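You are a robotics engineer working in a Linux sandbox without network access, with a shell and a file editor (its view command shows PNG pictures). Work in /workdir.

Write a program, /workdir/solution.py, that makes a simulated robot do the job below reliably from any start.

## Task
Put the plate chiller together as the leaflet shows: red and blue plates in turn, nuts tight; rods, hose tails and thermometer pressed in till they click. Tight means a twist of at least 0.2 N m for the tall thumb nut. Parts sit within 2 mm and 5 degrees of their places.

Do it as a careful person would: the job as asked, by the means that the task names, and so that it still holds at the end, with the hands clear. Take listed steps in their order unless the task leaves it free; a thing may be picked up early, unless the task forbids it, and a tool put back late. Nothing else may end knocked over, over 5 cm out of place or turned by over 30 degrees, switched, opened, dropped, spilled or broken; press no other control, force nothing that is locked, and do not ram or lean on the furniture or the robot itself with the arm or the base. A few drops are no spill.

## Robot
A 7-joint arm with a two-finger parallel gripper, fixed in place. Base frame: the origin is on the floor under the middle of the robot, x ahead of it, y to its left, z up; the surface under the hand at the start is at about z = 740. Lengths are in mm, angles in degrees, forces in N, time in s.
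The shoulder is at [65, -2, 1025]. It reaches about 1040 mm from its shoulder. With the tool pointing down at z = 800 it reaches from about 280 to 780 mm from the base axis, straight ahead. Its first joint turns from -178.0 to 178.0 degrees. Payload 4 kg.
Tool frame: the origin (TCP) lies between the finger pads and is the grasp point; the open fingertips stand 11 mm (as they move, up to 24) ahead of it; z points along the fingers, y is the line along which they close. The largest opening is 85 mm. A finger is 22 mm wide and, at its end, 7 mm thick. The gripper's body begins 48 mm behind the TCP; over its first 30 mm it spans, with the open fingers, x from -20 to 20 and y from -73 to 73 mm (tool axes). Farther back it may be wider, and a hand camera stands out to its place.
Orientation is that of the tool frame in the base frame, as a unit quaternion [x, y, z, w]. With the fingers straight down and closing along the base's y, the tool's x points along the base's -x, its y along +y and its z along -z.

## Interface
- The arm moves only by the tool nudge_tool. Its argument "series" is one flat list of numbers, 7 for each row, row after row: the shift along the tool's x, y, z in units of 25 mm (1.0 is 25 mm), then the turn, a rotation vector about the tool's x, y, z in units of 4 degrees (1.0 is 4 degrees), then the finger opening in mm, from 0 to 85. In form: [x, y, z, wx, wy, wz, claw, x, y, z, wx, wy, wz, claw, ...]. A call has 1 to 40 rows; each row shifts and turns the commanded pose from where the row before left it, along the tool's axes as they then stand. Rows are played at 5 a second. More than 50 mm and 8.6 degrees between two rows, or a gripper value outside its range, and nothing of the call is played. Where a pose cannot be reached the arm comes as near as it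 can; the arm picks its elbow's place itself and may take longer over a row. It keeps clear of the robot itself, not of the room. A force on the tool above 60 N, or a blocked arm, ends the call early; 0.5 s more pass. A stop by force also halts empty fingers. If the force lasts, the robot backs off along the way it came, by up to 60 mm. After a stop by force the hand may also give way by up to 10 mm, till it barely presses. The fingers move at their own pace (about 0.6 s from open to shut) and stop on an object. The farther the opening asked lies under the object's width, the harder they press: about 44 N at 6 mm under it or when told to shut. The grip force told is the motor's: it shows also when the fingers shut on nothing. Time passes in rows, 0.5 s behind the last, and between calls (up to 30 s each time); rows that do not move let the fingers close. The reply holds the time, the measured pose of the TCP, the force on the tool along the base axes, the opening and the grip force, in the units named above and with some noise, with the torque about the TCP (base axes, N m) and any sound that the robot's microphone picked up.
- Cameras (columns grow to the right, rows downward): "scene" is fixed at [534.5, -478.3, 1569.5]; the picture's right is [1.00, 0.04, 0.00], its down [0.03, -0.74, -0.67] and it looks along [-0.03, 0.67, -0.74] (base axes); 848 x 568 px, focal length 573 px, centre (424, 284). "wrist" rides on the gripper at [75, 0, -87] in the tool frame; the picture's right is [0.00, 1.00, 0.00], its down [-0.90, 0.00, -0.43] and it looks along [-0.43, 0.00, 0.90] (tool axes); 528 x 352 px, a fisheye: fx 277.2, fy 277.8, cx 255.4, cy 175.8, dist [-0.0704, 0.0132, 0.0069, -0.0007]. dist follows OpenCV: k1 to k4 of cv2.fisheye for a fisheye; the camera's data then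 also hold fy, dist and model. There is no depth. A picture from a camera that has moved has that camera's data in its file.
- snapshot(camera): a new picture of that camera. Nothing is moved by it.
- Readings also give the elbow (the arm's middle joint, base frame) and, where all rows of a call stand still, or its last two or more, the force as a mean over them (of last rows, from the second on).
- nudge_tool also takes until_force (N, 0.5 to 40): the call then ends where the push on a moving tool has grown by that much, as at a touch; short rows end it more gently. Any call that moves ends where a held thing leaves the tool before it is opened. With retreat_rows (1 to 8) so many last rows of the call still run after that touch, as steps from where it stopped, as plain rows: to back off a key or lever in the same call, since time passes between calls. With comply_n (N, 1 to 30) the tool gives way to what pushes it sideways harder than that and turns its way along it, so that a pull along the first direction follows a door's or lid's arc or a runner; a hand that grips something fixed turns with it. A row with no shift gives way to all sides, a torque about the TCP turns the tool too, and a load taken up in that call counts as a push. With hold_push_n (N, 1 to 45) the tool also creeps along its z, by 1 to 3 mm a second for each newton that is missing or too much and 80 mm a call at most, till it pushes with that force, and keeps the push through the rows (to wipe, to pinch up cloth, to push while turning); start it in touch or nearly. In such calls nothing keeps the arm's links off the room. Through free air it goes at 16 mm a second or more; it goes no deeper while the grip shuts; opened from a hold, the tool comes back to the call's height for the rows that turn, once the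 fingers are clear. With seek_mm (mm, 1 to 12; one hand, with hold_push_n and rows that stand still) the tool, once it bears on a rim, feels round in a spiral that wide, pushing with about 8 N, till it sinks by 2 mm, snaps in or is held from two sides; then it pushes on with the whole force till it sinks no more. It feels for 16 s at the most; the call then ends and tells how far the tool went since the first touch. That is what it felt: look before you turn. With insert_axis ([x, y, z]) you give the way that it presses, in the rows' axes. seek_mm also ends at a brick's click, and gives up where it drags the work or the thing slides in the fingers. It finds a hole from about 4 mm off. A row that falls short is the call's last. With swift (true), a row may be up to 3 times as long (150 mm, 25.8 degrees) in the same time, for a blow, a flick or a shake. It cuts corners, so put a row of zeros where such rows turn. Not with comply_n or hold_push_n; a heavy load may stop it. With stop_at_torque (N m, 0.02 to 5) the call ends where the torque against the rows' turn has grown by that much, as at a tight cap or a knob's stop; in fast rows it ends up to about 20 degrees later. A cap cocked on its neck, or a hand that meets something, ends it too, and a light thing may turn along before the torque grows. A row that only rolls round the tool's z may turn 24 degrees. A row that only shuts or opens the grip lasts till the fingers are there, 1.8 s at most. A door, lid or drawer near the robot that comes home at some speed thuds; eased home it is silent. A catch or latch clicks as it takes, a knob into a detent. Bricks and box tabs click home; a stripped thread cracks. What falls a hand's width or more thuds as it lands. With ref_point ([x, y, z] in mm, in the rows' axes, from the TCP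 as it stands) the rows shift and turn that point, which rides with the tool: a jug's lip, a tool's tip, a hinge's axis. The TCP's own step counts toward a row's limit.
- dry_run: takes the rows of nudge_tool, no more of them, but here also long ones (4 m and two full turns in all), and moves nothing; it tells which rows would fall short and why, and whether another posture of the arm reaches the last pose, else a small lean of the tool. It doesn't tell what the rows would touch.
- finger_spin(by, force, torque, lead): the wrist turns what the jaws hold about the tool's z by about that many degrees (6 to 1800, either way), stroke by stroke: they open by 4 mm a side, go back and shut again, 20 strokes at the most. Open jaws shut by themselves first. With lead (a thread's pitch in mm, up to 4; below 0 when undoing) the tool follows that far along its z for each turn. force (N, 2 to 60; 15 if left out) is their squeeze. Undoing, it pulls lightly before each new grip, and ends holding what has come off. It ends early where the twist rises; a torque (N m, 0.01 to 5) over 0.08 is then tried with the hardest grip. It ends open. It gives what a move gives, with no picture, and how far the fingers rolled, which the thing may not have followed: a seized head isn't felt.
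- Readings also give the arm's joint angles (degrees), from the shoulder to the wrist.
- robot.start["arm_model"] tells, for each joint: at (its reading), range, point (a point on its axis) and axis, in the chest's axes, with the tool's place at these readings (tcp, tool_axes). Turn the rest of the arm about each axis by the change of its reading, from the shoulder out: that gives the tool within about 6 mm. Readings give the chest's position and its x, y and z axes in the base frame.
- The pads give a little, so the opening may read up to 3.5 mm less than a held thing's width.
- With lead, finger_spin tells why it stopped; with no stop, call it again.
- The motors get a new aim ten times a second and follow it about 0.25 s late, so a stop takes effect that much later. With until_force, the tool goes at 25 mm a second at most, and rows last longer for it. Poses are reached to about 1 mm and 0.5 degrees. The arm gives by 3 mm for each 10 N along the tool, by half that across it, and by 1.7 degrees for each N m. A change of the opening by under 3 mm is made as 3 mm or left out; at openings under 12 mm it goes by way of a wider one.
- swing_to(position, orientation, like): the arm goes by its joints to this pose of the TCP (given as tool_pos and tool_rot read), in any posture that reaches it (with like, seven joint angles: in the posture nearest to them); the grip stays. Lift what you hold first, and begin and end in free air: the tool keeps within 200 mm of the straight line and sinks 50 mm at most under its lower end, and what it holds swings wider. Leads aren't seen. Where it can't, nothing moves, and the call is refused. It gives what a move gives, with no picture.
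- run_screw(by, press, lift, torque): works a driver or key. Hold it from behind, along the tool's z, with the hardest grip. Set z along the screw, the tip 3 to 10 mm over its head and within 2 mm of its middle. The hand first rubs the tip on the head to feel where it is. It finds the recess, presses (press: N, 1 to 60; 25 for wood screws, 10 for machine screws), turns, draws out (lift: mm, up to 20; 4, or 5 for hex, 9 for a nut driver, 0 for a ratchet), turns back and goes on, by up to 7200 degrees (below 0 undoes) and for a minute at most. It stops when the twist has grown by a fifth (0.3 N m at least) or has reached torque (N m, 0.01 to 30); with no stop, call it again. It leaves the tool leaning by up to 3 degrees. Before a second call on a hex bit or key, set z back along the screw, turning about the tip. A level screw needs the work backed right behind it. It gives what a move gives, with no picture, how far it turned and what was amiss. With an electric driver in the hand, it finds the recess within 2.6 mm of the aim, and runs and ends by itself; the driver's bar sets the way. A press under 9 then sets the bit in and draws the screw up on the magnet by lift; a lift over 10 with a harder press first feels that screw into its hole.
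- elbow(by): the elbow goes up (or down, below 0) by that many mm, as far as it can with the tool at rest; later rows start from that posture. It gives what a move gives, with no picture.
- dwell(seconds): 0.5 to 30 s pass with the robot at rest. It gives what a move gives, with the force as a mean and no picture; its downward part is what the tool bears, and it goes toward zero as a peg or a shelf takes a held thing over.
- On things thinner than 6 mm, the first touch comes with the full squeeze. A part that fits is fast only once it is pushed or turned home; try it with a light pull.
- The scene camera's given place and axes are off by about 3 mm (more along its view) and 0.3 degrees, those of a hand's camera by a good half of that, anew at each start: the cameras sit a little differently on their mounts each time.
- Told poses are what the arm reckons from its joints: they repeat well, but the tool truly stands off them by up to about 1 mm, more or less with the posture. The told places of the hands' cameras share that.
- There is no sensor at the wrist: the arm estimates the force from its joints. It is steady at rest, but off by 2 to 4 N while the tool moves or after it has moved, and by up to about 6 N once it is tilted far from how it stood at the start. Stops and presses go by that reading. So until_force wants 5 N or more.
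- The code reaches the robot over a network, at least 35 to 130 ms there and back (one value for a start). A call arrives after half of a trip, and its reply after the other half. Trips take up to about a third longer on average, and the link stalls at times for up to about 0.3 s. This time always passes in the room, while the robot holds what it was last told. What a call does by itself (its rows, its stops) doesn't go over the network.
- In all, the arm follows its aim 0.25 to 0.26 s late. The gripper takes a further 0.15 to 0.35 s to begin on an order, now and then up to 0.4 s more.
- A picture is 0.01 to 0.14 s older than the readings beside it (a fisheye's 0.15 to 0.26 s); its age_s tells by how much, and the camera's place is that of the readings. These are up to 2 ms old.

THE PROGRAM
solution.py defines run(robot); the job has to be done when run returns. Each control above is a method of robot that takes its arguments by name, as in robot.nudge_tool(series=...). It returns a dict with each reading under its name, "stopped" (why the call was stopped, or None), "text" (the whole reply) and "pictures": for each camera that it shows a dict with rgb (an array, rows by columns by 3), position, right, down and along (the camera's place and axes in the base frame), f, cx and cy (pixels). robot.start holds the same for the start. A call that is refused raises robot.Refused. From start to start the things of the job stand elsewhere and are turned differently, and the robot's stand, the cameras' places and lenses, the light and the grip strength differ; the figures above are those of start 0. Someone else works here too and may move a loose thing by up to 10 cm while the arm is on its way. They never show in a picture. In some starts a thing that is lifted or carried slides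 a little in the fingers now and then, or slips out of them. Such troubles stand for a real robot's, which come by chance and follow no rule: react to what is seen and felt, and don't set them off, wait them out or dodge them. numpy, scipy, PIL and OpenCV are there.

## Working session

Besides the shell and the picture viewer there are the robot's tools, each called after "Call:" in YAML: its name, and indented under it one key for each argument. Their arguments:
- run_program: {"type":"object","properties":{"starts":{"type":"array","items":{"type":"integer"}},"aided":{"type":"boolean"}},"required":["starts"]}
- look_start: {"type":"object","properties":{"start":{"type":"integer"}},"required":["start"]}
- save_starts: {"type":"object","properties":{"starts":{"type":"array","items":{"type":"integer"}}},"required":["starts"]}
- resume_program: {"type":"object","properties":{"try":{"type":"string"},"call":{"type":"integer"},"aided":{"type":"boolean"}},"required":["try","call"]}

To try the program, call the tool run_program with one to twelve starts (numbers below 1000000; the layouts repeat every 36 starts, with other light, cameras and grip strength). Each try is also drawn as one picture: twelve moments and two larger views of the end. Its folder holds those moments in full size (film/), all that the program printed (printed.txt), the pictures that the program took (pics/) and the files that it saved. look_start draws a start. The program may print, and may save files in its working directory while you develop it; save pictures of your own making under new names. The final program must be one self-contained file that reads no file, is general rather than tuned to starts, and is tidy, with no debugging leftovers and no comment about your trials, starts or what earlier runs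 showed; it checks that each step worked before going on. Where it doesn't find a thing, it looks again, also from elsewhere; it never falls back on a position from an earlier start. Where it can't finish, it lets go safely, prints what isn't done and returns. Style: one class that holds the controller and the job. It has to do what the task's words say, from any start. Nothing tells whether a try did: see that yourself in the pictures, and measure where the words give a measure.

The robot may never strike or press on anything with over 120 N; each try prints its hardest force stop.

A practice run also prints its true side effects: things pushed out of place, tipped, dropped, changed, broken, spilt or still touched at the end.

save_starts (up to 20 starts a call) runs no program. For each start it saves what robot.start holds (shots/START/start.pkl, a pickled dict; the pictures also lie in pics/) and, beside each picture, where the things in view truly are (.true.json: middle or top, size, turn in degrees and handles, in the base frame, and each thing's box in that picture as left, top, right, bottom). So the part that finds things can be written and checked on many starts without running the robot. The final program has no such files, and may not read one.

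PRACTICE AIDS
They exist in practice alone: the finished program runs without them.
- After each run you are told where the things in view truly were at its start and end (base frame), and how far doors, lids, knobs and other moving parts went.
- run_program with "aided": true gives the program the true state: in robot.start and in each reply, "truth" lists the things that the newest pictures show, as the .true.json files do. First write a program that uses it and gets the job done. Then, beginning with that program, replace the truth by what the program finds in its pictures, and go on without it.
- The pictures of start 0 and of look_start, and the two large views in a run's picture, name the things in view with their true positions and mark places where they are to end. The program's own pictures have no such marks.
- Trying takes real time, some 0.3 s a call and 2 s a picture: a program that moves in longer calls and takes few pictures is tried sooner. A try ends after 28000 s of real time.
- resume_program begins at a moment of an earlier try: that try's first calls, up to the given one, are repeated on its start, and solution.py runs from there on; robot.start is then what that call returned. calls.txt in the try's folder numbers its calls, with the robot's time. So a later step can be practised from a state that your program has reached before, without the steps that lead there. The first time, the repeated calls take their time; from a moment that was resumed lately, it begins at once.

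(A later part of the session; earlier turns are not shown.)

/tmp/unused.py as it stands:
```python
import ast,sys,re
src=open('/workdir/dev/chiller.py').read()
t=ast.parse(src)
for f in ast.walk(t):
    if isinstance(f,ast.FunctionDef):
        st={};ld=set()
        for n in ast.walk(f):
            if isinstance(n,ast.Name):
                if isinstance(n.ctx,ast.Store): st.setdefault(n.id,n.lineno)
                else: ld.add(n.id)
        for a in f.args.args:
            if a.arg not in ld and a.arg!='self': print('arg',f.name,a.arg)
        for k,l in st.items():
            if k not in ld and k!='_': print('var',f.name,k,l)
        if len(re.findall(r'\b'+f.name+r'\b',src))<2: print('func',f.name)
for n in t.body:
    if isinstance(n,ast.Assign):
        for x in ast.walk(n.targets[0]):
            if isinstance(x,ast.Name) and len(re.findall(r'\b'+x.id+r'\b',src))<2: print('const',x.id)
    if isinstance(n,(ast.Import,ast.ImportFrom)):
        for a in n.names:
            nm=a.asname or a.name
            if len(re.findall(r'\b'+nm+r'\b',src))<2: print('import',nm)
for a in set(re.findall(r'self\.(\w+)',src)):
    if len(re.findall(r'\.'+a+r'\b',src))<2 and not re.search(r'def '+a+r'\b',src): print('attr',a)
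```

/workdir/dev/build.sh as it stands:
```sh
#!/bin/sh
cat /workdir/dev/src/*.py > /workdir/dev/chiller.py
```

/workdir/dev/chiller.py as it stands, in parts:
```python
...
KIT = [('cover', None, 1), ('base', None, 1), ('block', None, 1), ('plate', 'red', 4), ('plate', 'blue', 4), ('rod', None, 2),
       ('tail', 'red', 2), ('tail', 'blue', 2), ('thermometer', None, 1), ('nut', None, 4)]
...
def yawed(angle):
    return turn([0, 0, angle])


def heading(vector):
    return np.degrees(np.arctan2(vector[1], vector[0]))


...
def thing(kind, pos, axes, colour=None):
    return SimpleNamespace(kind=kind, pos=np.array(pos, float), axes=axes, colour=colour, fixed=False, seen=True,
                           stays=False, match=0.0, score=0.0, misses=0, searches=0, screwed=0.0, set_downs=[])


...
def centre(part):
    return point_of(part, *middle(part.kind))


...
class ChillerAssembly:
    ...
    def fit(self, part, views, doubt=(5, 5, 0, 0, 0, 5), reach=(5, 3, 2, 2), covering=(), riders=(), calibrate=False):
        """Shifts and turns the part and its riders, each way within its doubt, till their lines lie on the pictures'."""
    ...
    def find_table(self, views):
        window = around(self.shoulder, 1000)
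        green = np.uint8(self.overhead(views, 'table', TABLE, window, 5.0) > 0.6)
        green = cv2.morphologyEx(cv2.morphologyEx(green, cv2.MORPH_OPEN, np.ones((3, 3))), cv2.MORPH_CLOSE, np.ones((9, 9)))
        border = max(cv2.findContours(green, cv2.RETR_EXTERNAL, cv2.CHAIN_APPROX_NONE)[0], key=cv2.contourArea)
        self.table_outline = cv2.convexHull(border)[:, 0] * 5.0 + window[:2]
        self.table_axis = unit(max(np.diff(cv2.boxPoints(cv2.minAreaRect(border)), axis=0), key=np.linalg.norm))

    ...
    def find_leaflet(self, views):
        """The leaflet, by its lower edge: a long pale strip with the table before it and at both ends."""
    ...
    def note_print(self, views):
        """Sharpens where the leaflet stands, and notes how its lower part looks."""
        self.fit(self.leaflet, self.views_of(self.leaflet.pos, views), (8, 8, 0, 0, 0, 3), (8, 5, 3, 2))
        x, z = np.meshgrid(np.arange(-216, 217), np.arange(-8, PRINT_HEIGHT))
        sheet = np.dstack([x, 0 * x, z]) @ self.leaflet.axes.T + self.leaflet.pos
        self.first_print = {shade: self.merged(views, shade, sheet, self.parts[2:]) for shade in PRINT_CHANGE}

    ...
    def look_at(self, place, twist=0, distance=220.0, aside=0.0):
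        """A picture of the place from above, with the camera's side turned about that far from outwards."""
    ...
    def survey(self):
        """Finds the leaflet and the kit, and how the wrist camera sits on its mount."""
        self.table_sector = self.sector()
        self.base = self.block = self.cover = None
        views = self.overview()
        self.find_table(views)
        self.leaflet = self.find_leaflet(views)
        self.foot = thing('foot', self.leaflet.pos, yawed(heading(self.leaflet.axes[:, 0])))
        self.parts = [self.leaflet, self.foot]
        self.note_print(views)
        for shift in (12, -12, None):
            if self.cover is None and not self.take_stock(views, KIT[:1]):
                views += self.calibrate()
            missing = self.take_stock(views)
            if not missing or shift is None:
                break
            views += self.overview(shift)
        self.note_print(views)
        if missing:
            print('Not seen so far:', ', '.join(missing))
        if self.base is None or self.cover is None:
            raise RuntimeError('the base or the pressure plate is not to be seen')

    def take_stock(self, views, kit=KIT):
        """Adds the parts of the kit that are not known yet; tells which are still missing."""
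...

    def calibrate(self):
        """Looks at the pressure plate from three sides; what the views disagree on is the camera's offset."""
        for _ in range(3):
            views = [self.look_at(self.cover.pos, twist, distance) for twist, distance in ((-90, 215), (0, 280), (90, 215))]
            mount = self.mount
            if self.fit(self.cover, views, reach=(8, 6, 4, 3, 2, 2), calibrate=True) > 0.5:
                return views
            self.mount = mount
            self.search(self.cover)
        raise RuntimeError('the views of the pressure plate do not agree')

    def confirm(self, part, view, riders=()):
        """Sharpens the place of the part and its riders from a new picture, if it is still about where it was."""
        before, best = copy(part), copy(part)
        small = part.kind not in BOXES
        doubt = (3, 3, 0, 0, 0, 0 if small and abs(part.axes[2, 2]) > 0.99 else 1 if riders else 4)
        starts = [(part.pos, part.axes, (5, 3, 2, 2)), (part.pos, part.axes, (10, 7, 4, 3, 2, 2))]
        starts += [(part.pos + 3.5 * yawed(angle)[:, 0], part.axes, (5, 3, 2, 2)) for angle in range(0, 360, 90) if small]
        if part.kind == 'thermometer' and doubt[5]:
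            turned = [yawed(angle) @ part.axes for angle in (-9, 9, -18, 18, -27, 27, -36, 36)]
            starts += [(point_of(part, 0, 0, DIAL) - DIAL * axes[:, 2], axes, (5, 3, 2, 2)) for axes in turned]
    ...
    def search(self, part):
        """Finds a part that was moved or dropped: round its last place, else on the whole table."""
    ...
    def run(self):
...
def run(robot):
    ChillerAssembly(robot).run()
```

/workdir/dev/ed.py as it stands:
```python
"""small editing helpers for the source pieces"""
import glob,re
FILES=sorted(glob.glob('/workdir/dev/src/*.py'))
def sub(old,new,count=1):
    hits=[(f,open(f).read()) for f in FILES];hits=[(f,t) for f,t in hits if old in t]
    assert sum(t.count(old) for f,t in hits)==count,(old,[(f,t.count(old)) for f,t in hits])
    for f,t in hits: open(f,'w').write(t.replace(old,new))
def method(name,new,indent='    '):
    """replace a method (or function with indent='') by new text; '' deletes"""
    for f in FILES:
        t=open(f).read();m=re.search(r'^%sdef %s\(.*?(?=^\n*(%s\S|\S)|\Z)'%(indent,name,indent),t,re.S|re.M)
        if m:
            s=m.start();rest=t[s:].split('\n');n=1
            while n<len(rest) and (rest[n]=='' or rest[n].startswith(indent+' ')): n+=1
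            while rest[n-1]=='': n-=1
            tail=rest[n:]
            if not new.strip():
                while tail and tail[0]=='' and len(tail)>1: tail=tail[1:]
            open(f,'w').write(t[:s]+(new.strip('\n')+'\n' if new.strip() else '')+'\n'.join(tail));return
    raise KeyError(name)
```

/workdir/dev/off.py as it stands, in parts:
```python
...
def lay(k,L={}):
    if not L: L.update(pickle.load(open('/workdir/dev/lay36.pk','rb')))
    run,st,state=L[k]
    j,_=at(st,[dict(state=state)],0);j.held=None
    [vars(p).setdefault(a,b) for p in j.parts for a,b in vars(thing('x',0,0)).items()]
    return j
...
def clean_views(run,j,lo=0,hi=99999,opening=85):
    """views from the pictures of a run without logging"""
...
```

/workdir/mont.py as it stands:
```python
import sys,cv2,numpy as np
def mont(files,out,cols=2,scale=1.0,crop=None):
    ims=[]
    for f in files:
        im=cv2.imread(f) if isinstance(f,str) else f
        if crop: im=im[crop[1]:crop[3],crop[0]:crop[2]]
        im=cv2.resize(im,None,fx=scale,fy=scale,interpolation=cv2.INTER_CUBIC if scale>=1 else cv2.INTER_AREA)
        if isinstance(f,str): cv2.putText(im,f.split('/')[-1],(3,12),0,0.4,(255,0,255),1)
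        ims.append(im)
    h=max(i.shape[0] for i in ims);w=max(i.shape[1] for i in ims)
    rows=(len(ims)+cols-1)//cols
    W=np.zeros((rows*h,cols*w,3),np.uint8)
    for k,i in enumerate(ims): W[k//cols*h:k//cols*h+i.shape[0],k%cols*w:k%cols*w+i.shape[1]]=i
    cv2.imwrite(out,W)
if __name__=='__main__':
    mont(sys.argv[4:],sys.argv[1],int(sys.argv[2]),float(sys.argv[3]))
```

View /workdir/v/a.png

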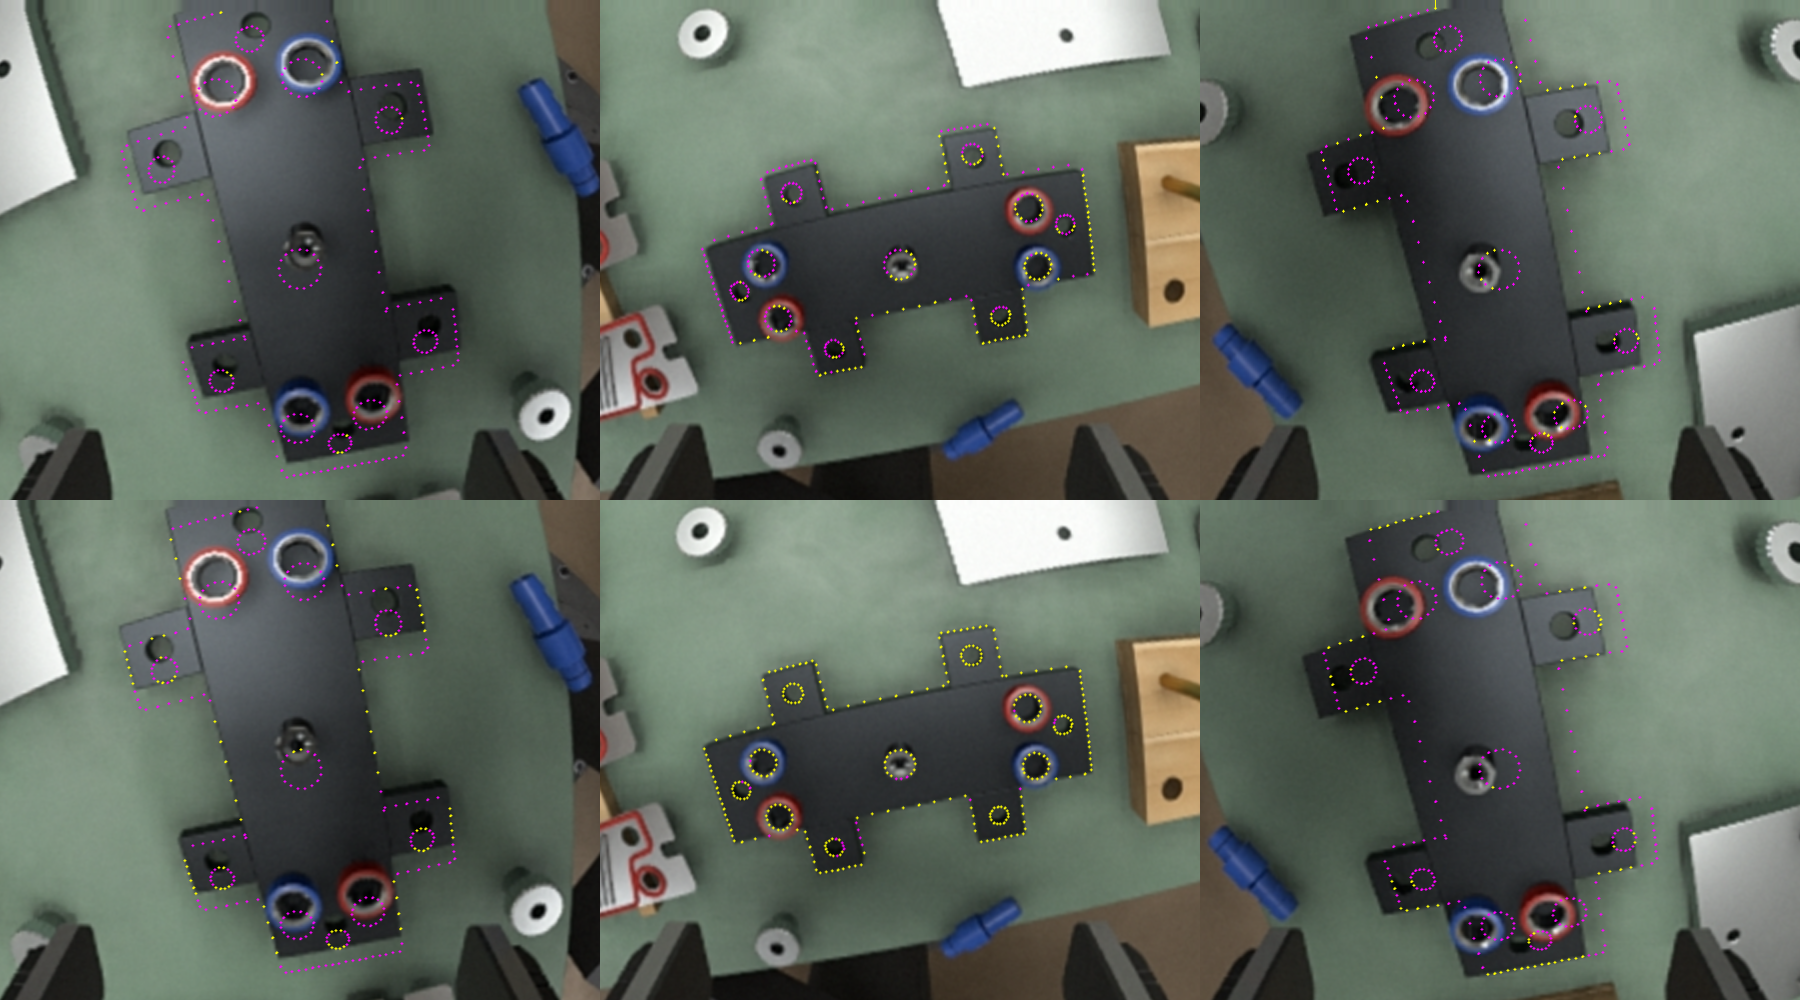

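```bash
cd /workdir/dev; cat > /tmp/c2.py <<'E'
import sys; sys.path.insert(0,"/workdir/dev")
from off import *
import pickle
from multiprocessing import Pool
def prep(run):
    k=int(run.split('start')[1])%36
    j=lay(k);j.mount=np.zeros(6);j.table_colour=None
    P=sorted(int(os.path.basename(f).split('_')[0]) for f in glob.glob(f'/workdir/runs/{run}/pics/*_wrist.png'))[1:11]
    V=clean_views(run,j,P[0],P[6])
    j.base=j.block=j.cover=None
    j.find_table(V);j.leaflet=j.find_leaflet(V);j.foot=thing('foot', j.leaflet.pos, yawed(heading(j.leaflet.axes[:, 0])));j.parts=[j.leaflet,j.foot];j.note_print(V)
    j.take_stock(V,KIT[:1])
    return j,V,clean_views(run,j,P[7],P[9])
def one(run):
    cv2.setNumThreads(1)
    j,V,C=prep(run)
    c0=copy.copy(j.cover);out='%s ov %.2f/%.2f'%(run,c0.match,c0.score)
    for reach in ((8,6,4,3,2,2),(16,12,8,6,4,3,2,2),(28,20,14,10,7,5,3,2,2)):
        j.mount=np.zeros(6);j.cover.pos,j.cover.axes=c0.pos,c0.axes
        m=j.fit(j.cover,C,reach=reach,calibrate=True)
        out+=' | %.2f %s'%(m,np.round(j.mount[:3],1))
    return out+' %s'%np.round(j.mount[3:]*10,1)
if __name__=='__main__':
    runs=sorted(os.path.basename(d) for d in glob.glob('/workdir/runs/029_start*')+glob.glob('/workdir/runs/030_start*'))
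    with Pool(6) as p:
        for o in p.imap(one,runs): print(o)
E
nproc; time python3 /tmp/c2.py
```

```text
2
029_start172 ov 0.75/0.68 | 0.71 [-2.4  0.1 -0.4] | 0.71 [-2.4  0.1 -0.4] | 0.71 [-2.4  0.1 -0.4] [-1.3  0.5  0.1]
029_start173 ov 0.58/0.70 | 0.67 [-0.2  0.9 -2.6] | 0.67 [-0.2  0.9 -2.6] | 0.67 [-0.2  0.9 -2.6] [-1.7  0.5  0.1]
029_start174 ov 0.67/0.70 | 0.71 [ 0.4 -0.9 -2.1] | 0.71 [ 0.4 -0.9 -2.1] | 0.71 [ 0.4 -0.9 -2.1] [-2.1  2.8  0.7]
029_start175 ov 0.81/0.72 | 0.74 [ 0.1  1.7 -1.2] | 0.74 [ 0.1  1.7 -1.2] | 0.74 [ 0.1  1.7 -1.2] [-1.6  0.5  0. ]
029_start176 ov 0.73/0.71 | 0.70 [ 0.4  1.1 -0.5] | 0.70 [ 0.4  1.1 -0.5] | 0.70 [ 0.4  1.1 -0.5] [1.3 0.5 0.1]
029_start177 ov 0.71/0.72 | 0.73 [-0.5  1.   0.4] | 0.73 [-0.5  1.   0.4] | 0.73 [-0.6  1.   0.4] [-0.6  1.3  0.4]
029_start178 ov 0.60/0.72 | 0.70 [ 0.7  1.4 -1.6] | 0.70 [ 0.7  1.4 -1.6] | 0.70 [ 0.7  1.4 -1.6] [0.8 1.8 0.4]
029_start179 ov 0.51/0.72 | 0.64 [ 1.2 -0.1 -2.9] | 0.64 [ 1.2 -0.1 -2.9] | 0.64 [ 1.2 -0.1 -2.9] [ 0.8 -0.3  0. ]
029_start180 ov 0.68/0.69 | 0.68 [0.4 1.3 1.7] | 0.68 [0.4 1.3 1.7] | 0.68 [0.4 1.3 1.7] [-1.6  1.4  0.4]
029_start181 ov 0.69/0.71 | 0.73 [-0.2  1.  -0.9] | 0.73 [-0.2  1.  -0.9] | 0.73 [-0.2  1.  -0.9] [-0.8  1.1  0.5]
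029_start182 ov 0.74/0.72 | 0.77 [0.7 1.3 1.7] | 0.77 [0.7 1.3 1.7] | 0.77 [0.7 1.3 1.7] [0.1 1.7 0.5]
029_start183 ov 0.72/0.70 | 0.68 [0.2 0.1 1.2] | 0.68 [0.2 0.1 1.2] | 0.68 [0.2 0.1 1.3] [-0.9  0.9  0.1]
030_start184 ov 0.53/0.70 | 0.77 [-1.   2.8  0.1] | 0.77 [-1.   2.8  0.1] | 0.77 [-1.   2.8  0.1] [-1.9  1.2  0.2]
030_start185 ov 0.66/0.70 | 0.73 [-0.8  0.5  1.9] | 0.73 [-0.8  0.5  1.9] | 0.73 [-0.8  0.5  1.9] [-1.8 -0.8 -0.5]
030_start186 ov 0.77/0.73 | 0.73 [0.3 2.3 0.3] | 0.73 [0.3 2.3 0.3] | 0.73 [0.3 2.3 0.3] [-2.1 -0.4 -0.2]
030_start187 ov 0.71/0.74 | 0.71 [0.  1.  2.6] | 0.71 [0.  1.  2.6] | 0.71 [0.  1.  2.6] [-1.6  2.   0.4]
030_start188 ov 0.65/0.72 | 0.73 [ 1.6 -1.9  0.6] | 0.73 [ 1.6 -1.9  0.6] | 0.73 [ 1.6 -1.9  0.6] [-0.5  0.3  0.2]
030_start189 ov 0.48/0.70 | 0.41 [-2.5  0.1 -3.5] | 0.71 [ 2.1  2.6 -2.3] | 0.71 [ 2.2  2.6 -2.3] [-1.5  1.1  0.2]
030_start190 ov 0.53/0.70 | 0.73 [ 1.2 -0.3  4.1] | 0.73 [ 1.2 -0.3  4.1] | 0.73 [ 1.2 -0.3  4.1] [-2.1  1.5  0.3]
030_start191 ov 0.79/0.73 | 0.74 [ 1.5 -0.1 -0.5] | 0.74 [ 1.5 -0.1 -0.5] | 0.74 [ 1.5 -0.1 -0.5] [-0.9 -0.2 -0.1]
030_start192 ov 0.69/0.71 | 0.72 [ 0.9 -3.2 -1.2] | 0.72 [ 0.9 -3.2 -1.2] | 0.73 [ 0.9 -3.2 -1.2] [-0.6  2.1  0.5]
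030_start193 ov 0.54/0.68 | 0.74 [-3.  -0.4 -0.5] | 0.74 [-3.  -0.4 -0.5] | 0.74 [-3.  -0.4 -0.5] [ 1.1 -0.7 -0.2]
030_start194 ov 0.75/0.68 | 0.80 [0.5 1.8 1.2] | 0.80 [0.5 1.8 1.2] | 0.80 [0.5 1.8 1.2] [0.8 0.7 0.2]
030_start195 ov 0.56/0.62 | 0.72 [0.3 2.7 0.4] | 0.72 [0.3 2.7 0.4] | 0.72 [0.3 2.7 0.4] [-2.2  1.7  0.2]
real	1m24.869s
user	2m39.964s
sys	0m2.824s
```

```bash
cd /workdir/dev; cat > /tmp/c3.py <<'E'
import sys; sys.path.insert(0,"/workdir/dev");sys.path.insert(0,'/tmp')
from c2 import *
R=(28,20,14,10,7,5,3,2,2)
def two(run):
    cv2.setNumThreads(1)
    j,V,C=prep(run)
    j.fit(j.cover,C,reach=R,calibrate=True);true=j.mount.copy();tp=j.cover.pos.copy();out=run[4:]
    rng=np.random.default_rng(int(run.split('start')[1]))
    for t in range(3):
        e=rng.normal(0,1,6)*[1,1,1.3,.1,.1,.1];e*=6/np.linalg.norm(e[:3]);e[3:]=np.clip(e[3:],-.45,.45)
        j.mount=true+e;j.parts=j.parts[:2];j.cover=None
        j.take_stock(V,KIT[:1])
        if j.cover is None: out+=' | NOT FOUND %s'%np.round(e,1);continue
        m0=j.cover.match;m=j.fit(j.cover,C,reach=R,calibrate=True)
        out+=' | %.2f %.2f d%.1f'%(m0,m,np.linalg.norm(j.cover.pos-tp))
    return out
if __name__=='__main__':
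    runs=sorted(os.path.basename(d) for d in glob.glob('/workdir/runs/029_start*')+glob.glob('/workdir/runs/030_start*'))
    with Pool(2) as p:
        for o in p.imap(two,runs): print(o)
E
time python3 /tmp/c3.py; grep -n "def attempt" -A22 chiller.py
```

```text
start172 | 0.45 0.70 d0.1 | 0.59 0.71 d0.0 | 0.51 0.70 d0.1
start173 | 0.57 0.67 d0.1 | 0.46 0.38 d6.7 | 0.59 0.66 d0.1
start174 | 0.46 0.71 d0.0 | 0.65 0.71 d0.1 | 0.64 0.71 d0.1
start175 | 0.53 0.73 d0.1 | 0.83 0.42 d6.8 | 0.82 0.72 d0.1
start176 | 0.58 0.70 d0.1 | 0.58 0.70 d0.1 | 0.55 0.70 d0.1
start177 | 0.55 0.73 d0.0 | 0.59 0.73 d0.1 | 0.53 0.73 d0.0
start178 | 0.36 0.70 d0.1 | 0.57 0.70 d0.0 | 0.62 0.70 d0.1
start179 | 0.48 0.64 d0.1 | 0.37 0.64 d0.1 | 0.55 0.64 d0.0
start180 | 0.65 0.68 d0.0 | NOT FOUND [ 1.   4.4 -3.9  0.1  0.4 -0.2] | 0.50 0.67 d0.1
start181 | 0.51 0.72 d0.1 | 0.54 0.72 d0.0 | 0.47 0.73 d0.0
start182 | 0.56 0.77 d0.0 | 0.51 0.77 d0.0 | 0.62 0.77 d0.0
start183 | 0.36 0.67 d0.1 | 0.45 0.68 d0.1 | 0.47 0.38 d6.4
start184 | 0.48 0.76 d0.0 | 0.54 0.76 d0.0 | 0.39 0.77 d0.0
start185 | 0.63 0.73 d0.1 | 0.35 0.73 d0.1 | 0.46 0.72 d0.1
start186 | 0.43 0.73 d0.1 | 0.54 0.74 d0.0 | 0.62 0.73 d0.1
start187 | 0.50 0.71 d0.0 | 0.60 0.69 d0.1 | 0.52 0.71 d0.1
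start188 | 0.36 0.73 d0.0 | NOT FOUND [ 2.9  3.5 -3.9 -0.4  0.4 -0.2] | 0.45 0.73 d0.1
start189 | 0.68 0.71 d0.0 | 0.70 0.71 d0.1 | 0.52 0.70 d0.1
start190 | NOT FOUND [-1.8  4.9 -3.  -0.3 -0.4  0. ] | 0.40 0.73 d0.0 | 0.55 0.73 d0.0
start191 | 0.48 0.74 d0.0 | 0.58 0.73 d0.2 | 0.50 0.74 d0.0
start192 | 0.43 0.73 d0.1 | 0.46 0.72 d0.1 | 0.44 0.73 d0.0
start193 | 0.44 0.74 d0.1 | 0.52 0.74 d0.0 | 0.63 0.74 d0.1
start194 | 0.64 0.79 d0.0 | 0.53 0.79 d0.0 | 0.49 0.79 d0.0
start195 | 0.43 0.34 d8.7 | 0.50 0.71 d0.0 | 0.61 0.71 d0.1
2024:    def attempt(self, step, tries=3):
2025-        """Does a step, and again from a raised hand if it goes amiss."""
2026-        for left in reversed(range(tries)):
2027-            try:
2028-                return step()
2029-            except (RuntimeError, ValueError, self.robot.Refused) as problem:
2030-                if not left:
2031-                    raise
2032-                print(f'Trying again: {problem}.')
2033-                self.back_off()
2034-
2035-    def fell_into_place(self, part):
2036-        """Whether a part that needs no pressing lies just where it was being brought."""
2037-        if self.seat is None or part.kind not in ('plate', 'cover', 'nut'):
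2038-            return False
2039-        x, y, z = (part.pos - self.seat.pos) @ self.seat.axes
2040-        askew = abs(wrap(heading(part.axes[:, 0] @ self.seat.axes), 180)) if part.kind in BOXES else 0
2041-        return np.hypot(x, y) < 1.8 and abs(z) < 2.5 and max(askew, angle_between(part.axes[:, 2], UP)) < 2.5
2042-
2043-    def install(self, kind, colour, put_in_place):
2044-        """Fetches a part, puts it in its place and makes sure of it, again if it is lost or does not go in; gives it."""
2045-        def step():
2046-            nonlocal part
real	2m7.013s
user	4m2.215s
sys	0m4.120s
```

```bash
cd /workdir/dev; cat > /tmp/e.py <<'E'
import sys; sys.path.insert(0,'/workdir/dev')
from ed import *
sub('''            if self.cover is None and not self.take_stock(views, KIT[:1]):
                views += self.calibrate()
''','''            if self.cover is None and any(not self.take_stock(some, KIT[:1]) for some in [views, *zip(views)]):
                views += self.calibrate()
''',1)
method('calibrate','''    def calibrate(self):
        """Looks at the pressure plate from three sides; what the views disagree on is the camera's offset."""
        for _ in range(3):
            views = [self.look_at(self.cover.pos, twist, distance) for twist, distance in ((-90, 215), (0, 280), (90, 215))]
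            if self.reconcile(views):
                return views
            self.search(self.cover)
        raise RuntimeError('the views of the pressure plate do not agree')

    def reconcile(self, views):
        """Finds the camera offset with which the views agree on the pressure plate, from several guesses; tells if it did."""
        cover, before = self.cover, (self.mount, self.cover.pos, self.cover.axes)
        for right, down in product((0, -4, 4), repeat=2):
            self.mount = self.mount + [right, down, 0, 0, 0, 0]
            self.fit(cover, views[1:2], reach=(14, 10, 7))
            if self.fit(cover, views, reach=(20, 14, 10, 7, 5, 3, 2, 2), calibrate=True) > 0.5:
                return True
            self.mount, cover.pos, cover.axes = before
        return False
''')
E
python3 /tmp/e.py; cd /workdir; sh dev/build.sh; cd dev; cat > /tmp/c3.py <<'E'
import sys; sys.path.insert(0,"/workdir/dev");sys.path.insert(0,'/tmp')
from c2 import *
def two(run):
    cv2.setNumThreads(1)
    j,V,C=prep(run)
    ok=j.reconcile(C);true=j.mount.copy();tp=j.cover.pos.copy();out=run[4:]+' %s %.2f %s'%(ok,j.cover.match,np.round(true[:3],1))
    rng=np.random.default_rng(int(run.split('start')[1]))
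    for t in range(5):
        e=rng.normal(0,1,6)*[1,1,1.3,.1,.1,.1];e*=(6 if t<3 else 8)/np.linalg.norm(e[:3]);e[3:]=np.clip(e[3:],-.45,.45)
        j.mount=true+e;j.parts=j.parts[:2];j.cover=None
        any(not j.take_stock(some, KIT[:1]) for some in [V, *zip(V)])
        if j.cover is None: out+=' | NOT FOUND %s'%np.round(e,1);continue
        m0=j.cover.match;ok=j.reconcile(C)
        out+=' | %.2f %.2f d%.1f%s'%(m0,j.cover.match,np.linalg.norm(j.cover.pos-tp),'' if ok else ' FAIL')
    return out
if __name__=='__main__':
    runs=sorted(os.path.basename(d) for d in glob.glob('/workdir/runs/029_start*')+glob.glob('/workdir/runs/030_start*'))
    with Pool(2) as p:
        for o in p.imap(two,runs): print(o)
E
time python3 /tmp/c3.py
```

```text
start172 True 0.71 [-2.4  0.1 -0.4] | 0.45 0.70 d0.1 | 0.59 0.71 d0.0 | 0.51 0.70 d0.1 | 0.46 0.71 d0.0 | 0.36 0.70 d0.1
start173 True 0.67 [-0.2  0.9 -2.6] | 0.57 0.67 d0.1 | 0.46 0.67 d0.0 | 0.59 0.66 d0.1 | 0.58 0.67 d0.1 | 0.47 0.67 d0.2
start174 True 0.71 [ 0.4 -0.9 -2.1] | 0.46 0.71 d0.0 | 0.65 0.71 d0.1 | 0.64 0.71 d0.1 | 0.37 0.71 d0.1 | 0.52 0.71 d0.1
start175 True 0.74 [ 0.1  1.7 -1.2] | 0.53 0.73 d0.1 | 0.83 0.74 d0.1 | 0.82 0.72 d0.1 | 0.64 0.73 d0.1 | 0.52 0.74 d0.1
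start176 True 0.70 [ 0.4  1.1 -0.5] | 0.58 0.70 d0.1 | 0.58 0.70 d0.1 | 0.55 0.70 d0.1 | 0.37 0.70 d0.1 | 0.42 0.70 d0.1
start177 True 0.73 [-0.6  1.   0.4] | 0.55 0.73 d0.0 | 0.59 0.74 d0.0 | 0.53 0.73 d0.0 | 0.70 0.72 d0.1 | 0.38 0.73 d0.1
start178 True 0.70 [ 0.7  1.4 -1.6] | 0.36 0.70 d0.1 | 0.57 0.70 d0.0 | 0.62 0.70 d0.1 | 0.48 0.70 d0.0 | 0.58 0.70 d0.0
start179 True 0.64 [ 1.2 -0.1 -2.9] | 0.48 0.64 d0.1 | 0.37 0.64 d0.1 | 0.55 0.64 d0.0 | 0.51 0.64 d0.1 | 0.38 0.64 d0.1
start180 True 0.68 [0.4 1.3 1.7] | 0.65 0.68 d0.0 | 0.61 0.68 d0.1 | 0.50 0.67 d0.1 | 0.41 0.68 d0.0 | 0.46 0.68 d0.0
start181 True 0.73 [-0.2  1.  -0.9] | 0.51 0.72 d0.1 | 0.54 0.72 d0.0 | 0.47 0.73 d0.0 | 0.43 0.73 d0.0 | 0.39 0.72 d0.0
start182 True 0.77 [0.7 1.3 1.7] | 0.56 0.77 d0.0 | 0.51 0.76 d0.1 | 0.62 0.77 d0.0 | 0.47 0.77 d0.0 | 0.40 0.77 d0.1
start183 True 0.68 [0.2 0.1 1.2] | 0.36 0.67 d0.1 | 0.45 0.68 d0.1 | 0.47 0.67 d0.2 | 0.42 0.67 d0.2 | 0.38 0.67 d0.2
start184 True 0.77 [-1.   2.8  0.1] | 0.48 0.76 d0.0 | 0.54 0.76 d0.0 | 0.39 0.77 d0.0 | 0.46 0.76 d0.0 | 0.46 0.75 d0.1
start185 True 0.73 [-0.8  0.5  1.9] | 0.63 0.73 d0.1 | 0.35 0.73 d0.1 | 0.46 0.72 d0.1 | 0.48 0.72 d0.1 | 0.41 0.73 d0.0
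start186 True 0.73 [0.3 2.3 0.3] | 0.43 0.73 d0.1 | 0.54 0.74 d0.0 | 0.62 0.73 d0.1 | 0.46 0.73 d0.0 | 0.43 0.73 d0.1
start187 True 0.71 [0.  1.  2.6] | 0.50 0.71 d0.0 | 0.60 0.69 d0.1 | 0.52 0.71 d0.1 | 0.48 0.71 d0.1 | 0.50 0.71 d0.0
start188 True 0.73 [ 1.6 -1.9  0.6] | 0.36 0.72 d0.1 | 0.69 0.73 d0.1 | 0.44 0.73 d0.1 | 0.62 0.73 d0.0 | 0.47 0.72 d0.1
start189 True 0.71 [ 2.2  2.6 -2.3] | 0.68 0.71 d0.0 | 0.70 0.71 d0.1 | 0.52 0.70 d0.1 | 0.40 0.71 d0.1 | 0.39 0.70 d0.1
start190 True 0.73 [ 1.2 -0.3  4.1] | 0.67 0.73 d0.0 | 0.40 0.73 d0.0 | 0.55 0.73 d0.0 | 0.36 0.73 d0.0 | 0.40 0.73 d0.1
start191 True 0.74 [ 1.5 -0.1 -0.5] | 0.48 0.74 d0.0 | 0.58 0.73 d0.2 | 0.50 0.74 d0.0 | 0.46 0.74 d0.0 | 0.51 0.74 d0.1
start192 True 0.73 [ 0.9 -3.2 -1.2] | 0.43 0.73 d0.1 | 0.46 0.72 d0.1 | 0.44 0.73 d0.0 | 0.42 0.72 d0.0 | 0.43 0.72 d0.0
start193 True 0.74 [-3.  -0.4 -0.5] | 0.44 0.74 d0.1 | 0.52 0.74 d0.0 | 0.63 0.74 d0.1 | 0.39 0.73 d0.0 | 0.62 0.73 d0.1
start194 True 0.80 [0.5 1.8 1.2] | 0.64 0.79 d0.0 | 0.53 0.79 d0.0 | 0.49 0.79 d0.0 | 0.57 0.80 d0.0 | 0.51 0.79 d0.0
start195 True 0.72 [0.3 2.7 0.4] | 0.43 0.72 d0.1 | 0.50 0.71 d0.0 | 0.61 0.71 d0.1 | 0.49 0.71 d0.1 | 0.40 0.71 d0.0
real	3m29.037s
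user	6m35.850s
sys	0m5.514s
```

```bash
cd /workdir/dev; cat > /tmp/c4.py <<'E'
import sys; sys.path.insert(0,"/workdir/dev");sys.path.insert(0,'/tmp')
from c2 import *
j,V,C=prep('030_start189');print(j.reconcile(C));print('missing',j.take_stock(V+C))
j0=lay(9)
for p in j.parts:
    o=min([q for q in j0.parts if q.kind==p.kind and q.colour==p.colour],key=lambda q:np.linalg.norm(centre(q)-centre(p)))
    print(p.kind,p.colour,'%.2f'%p.match,'%.1f'%np.linalg.norm(centre(o)-centre(p)),end='; ')
ims=[]
for s in range(184,196):
    im=cv2.imread(f'/workdir/runs/030_start{s}/film.png')[600:1000,660:1260].copy();cv2.putText(im,str(s),(5,30),0,1,(255,0,255),2);ims.append(im)
mont(ims,'/workdir/v/a.png',3)
E
python3 /tmp/c4.py; cd /workdir; awk 'length>130' dev/chiller.py; python3 /tmp/unused.py
```

```text
True
missing []
leaflet None 0.64 5.4; foot None 0.00 2.1; cover None 0.71 1.1; base None 0.72 1.1; block None 0.68 0.5; plate red 0.78 0.8; plate red 0.77 0.4; plate red 0.72 0.5; plate red 0.67 0.4; plate blue 0.72 1.0; plate blue 0.66 0.6; plate blue 0.65 0.9; plate blue 0.63 0.7; rod None 0.51 1.4; rod None 0.50 0.5; tail red 0.52 0.3; tail red 0.49 1.0; tail blue 0.46 0.9; tail blue 0.51 0.4; thermometer None 0.47 0.2; nut None 0.58 0.9; nut None 0.58 0.3; nut None 0.54 1.3; nut None 0.49 0.7; rack red 0.00 0.4; rack blue 0.00 0.8; func __init__
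```

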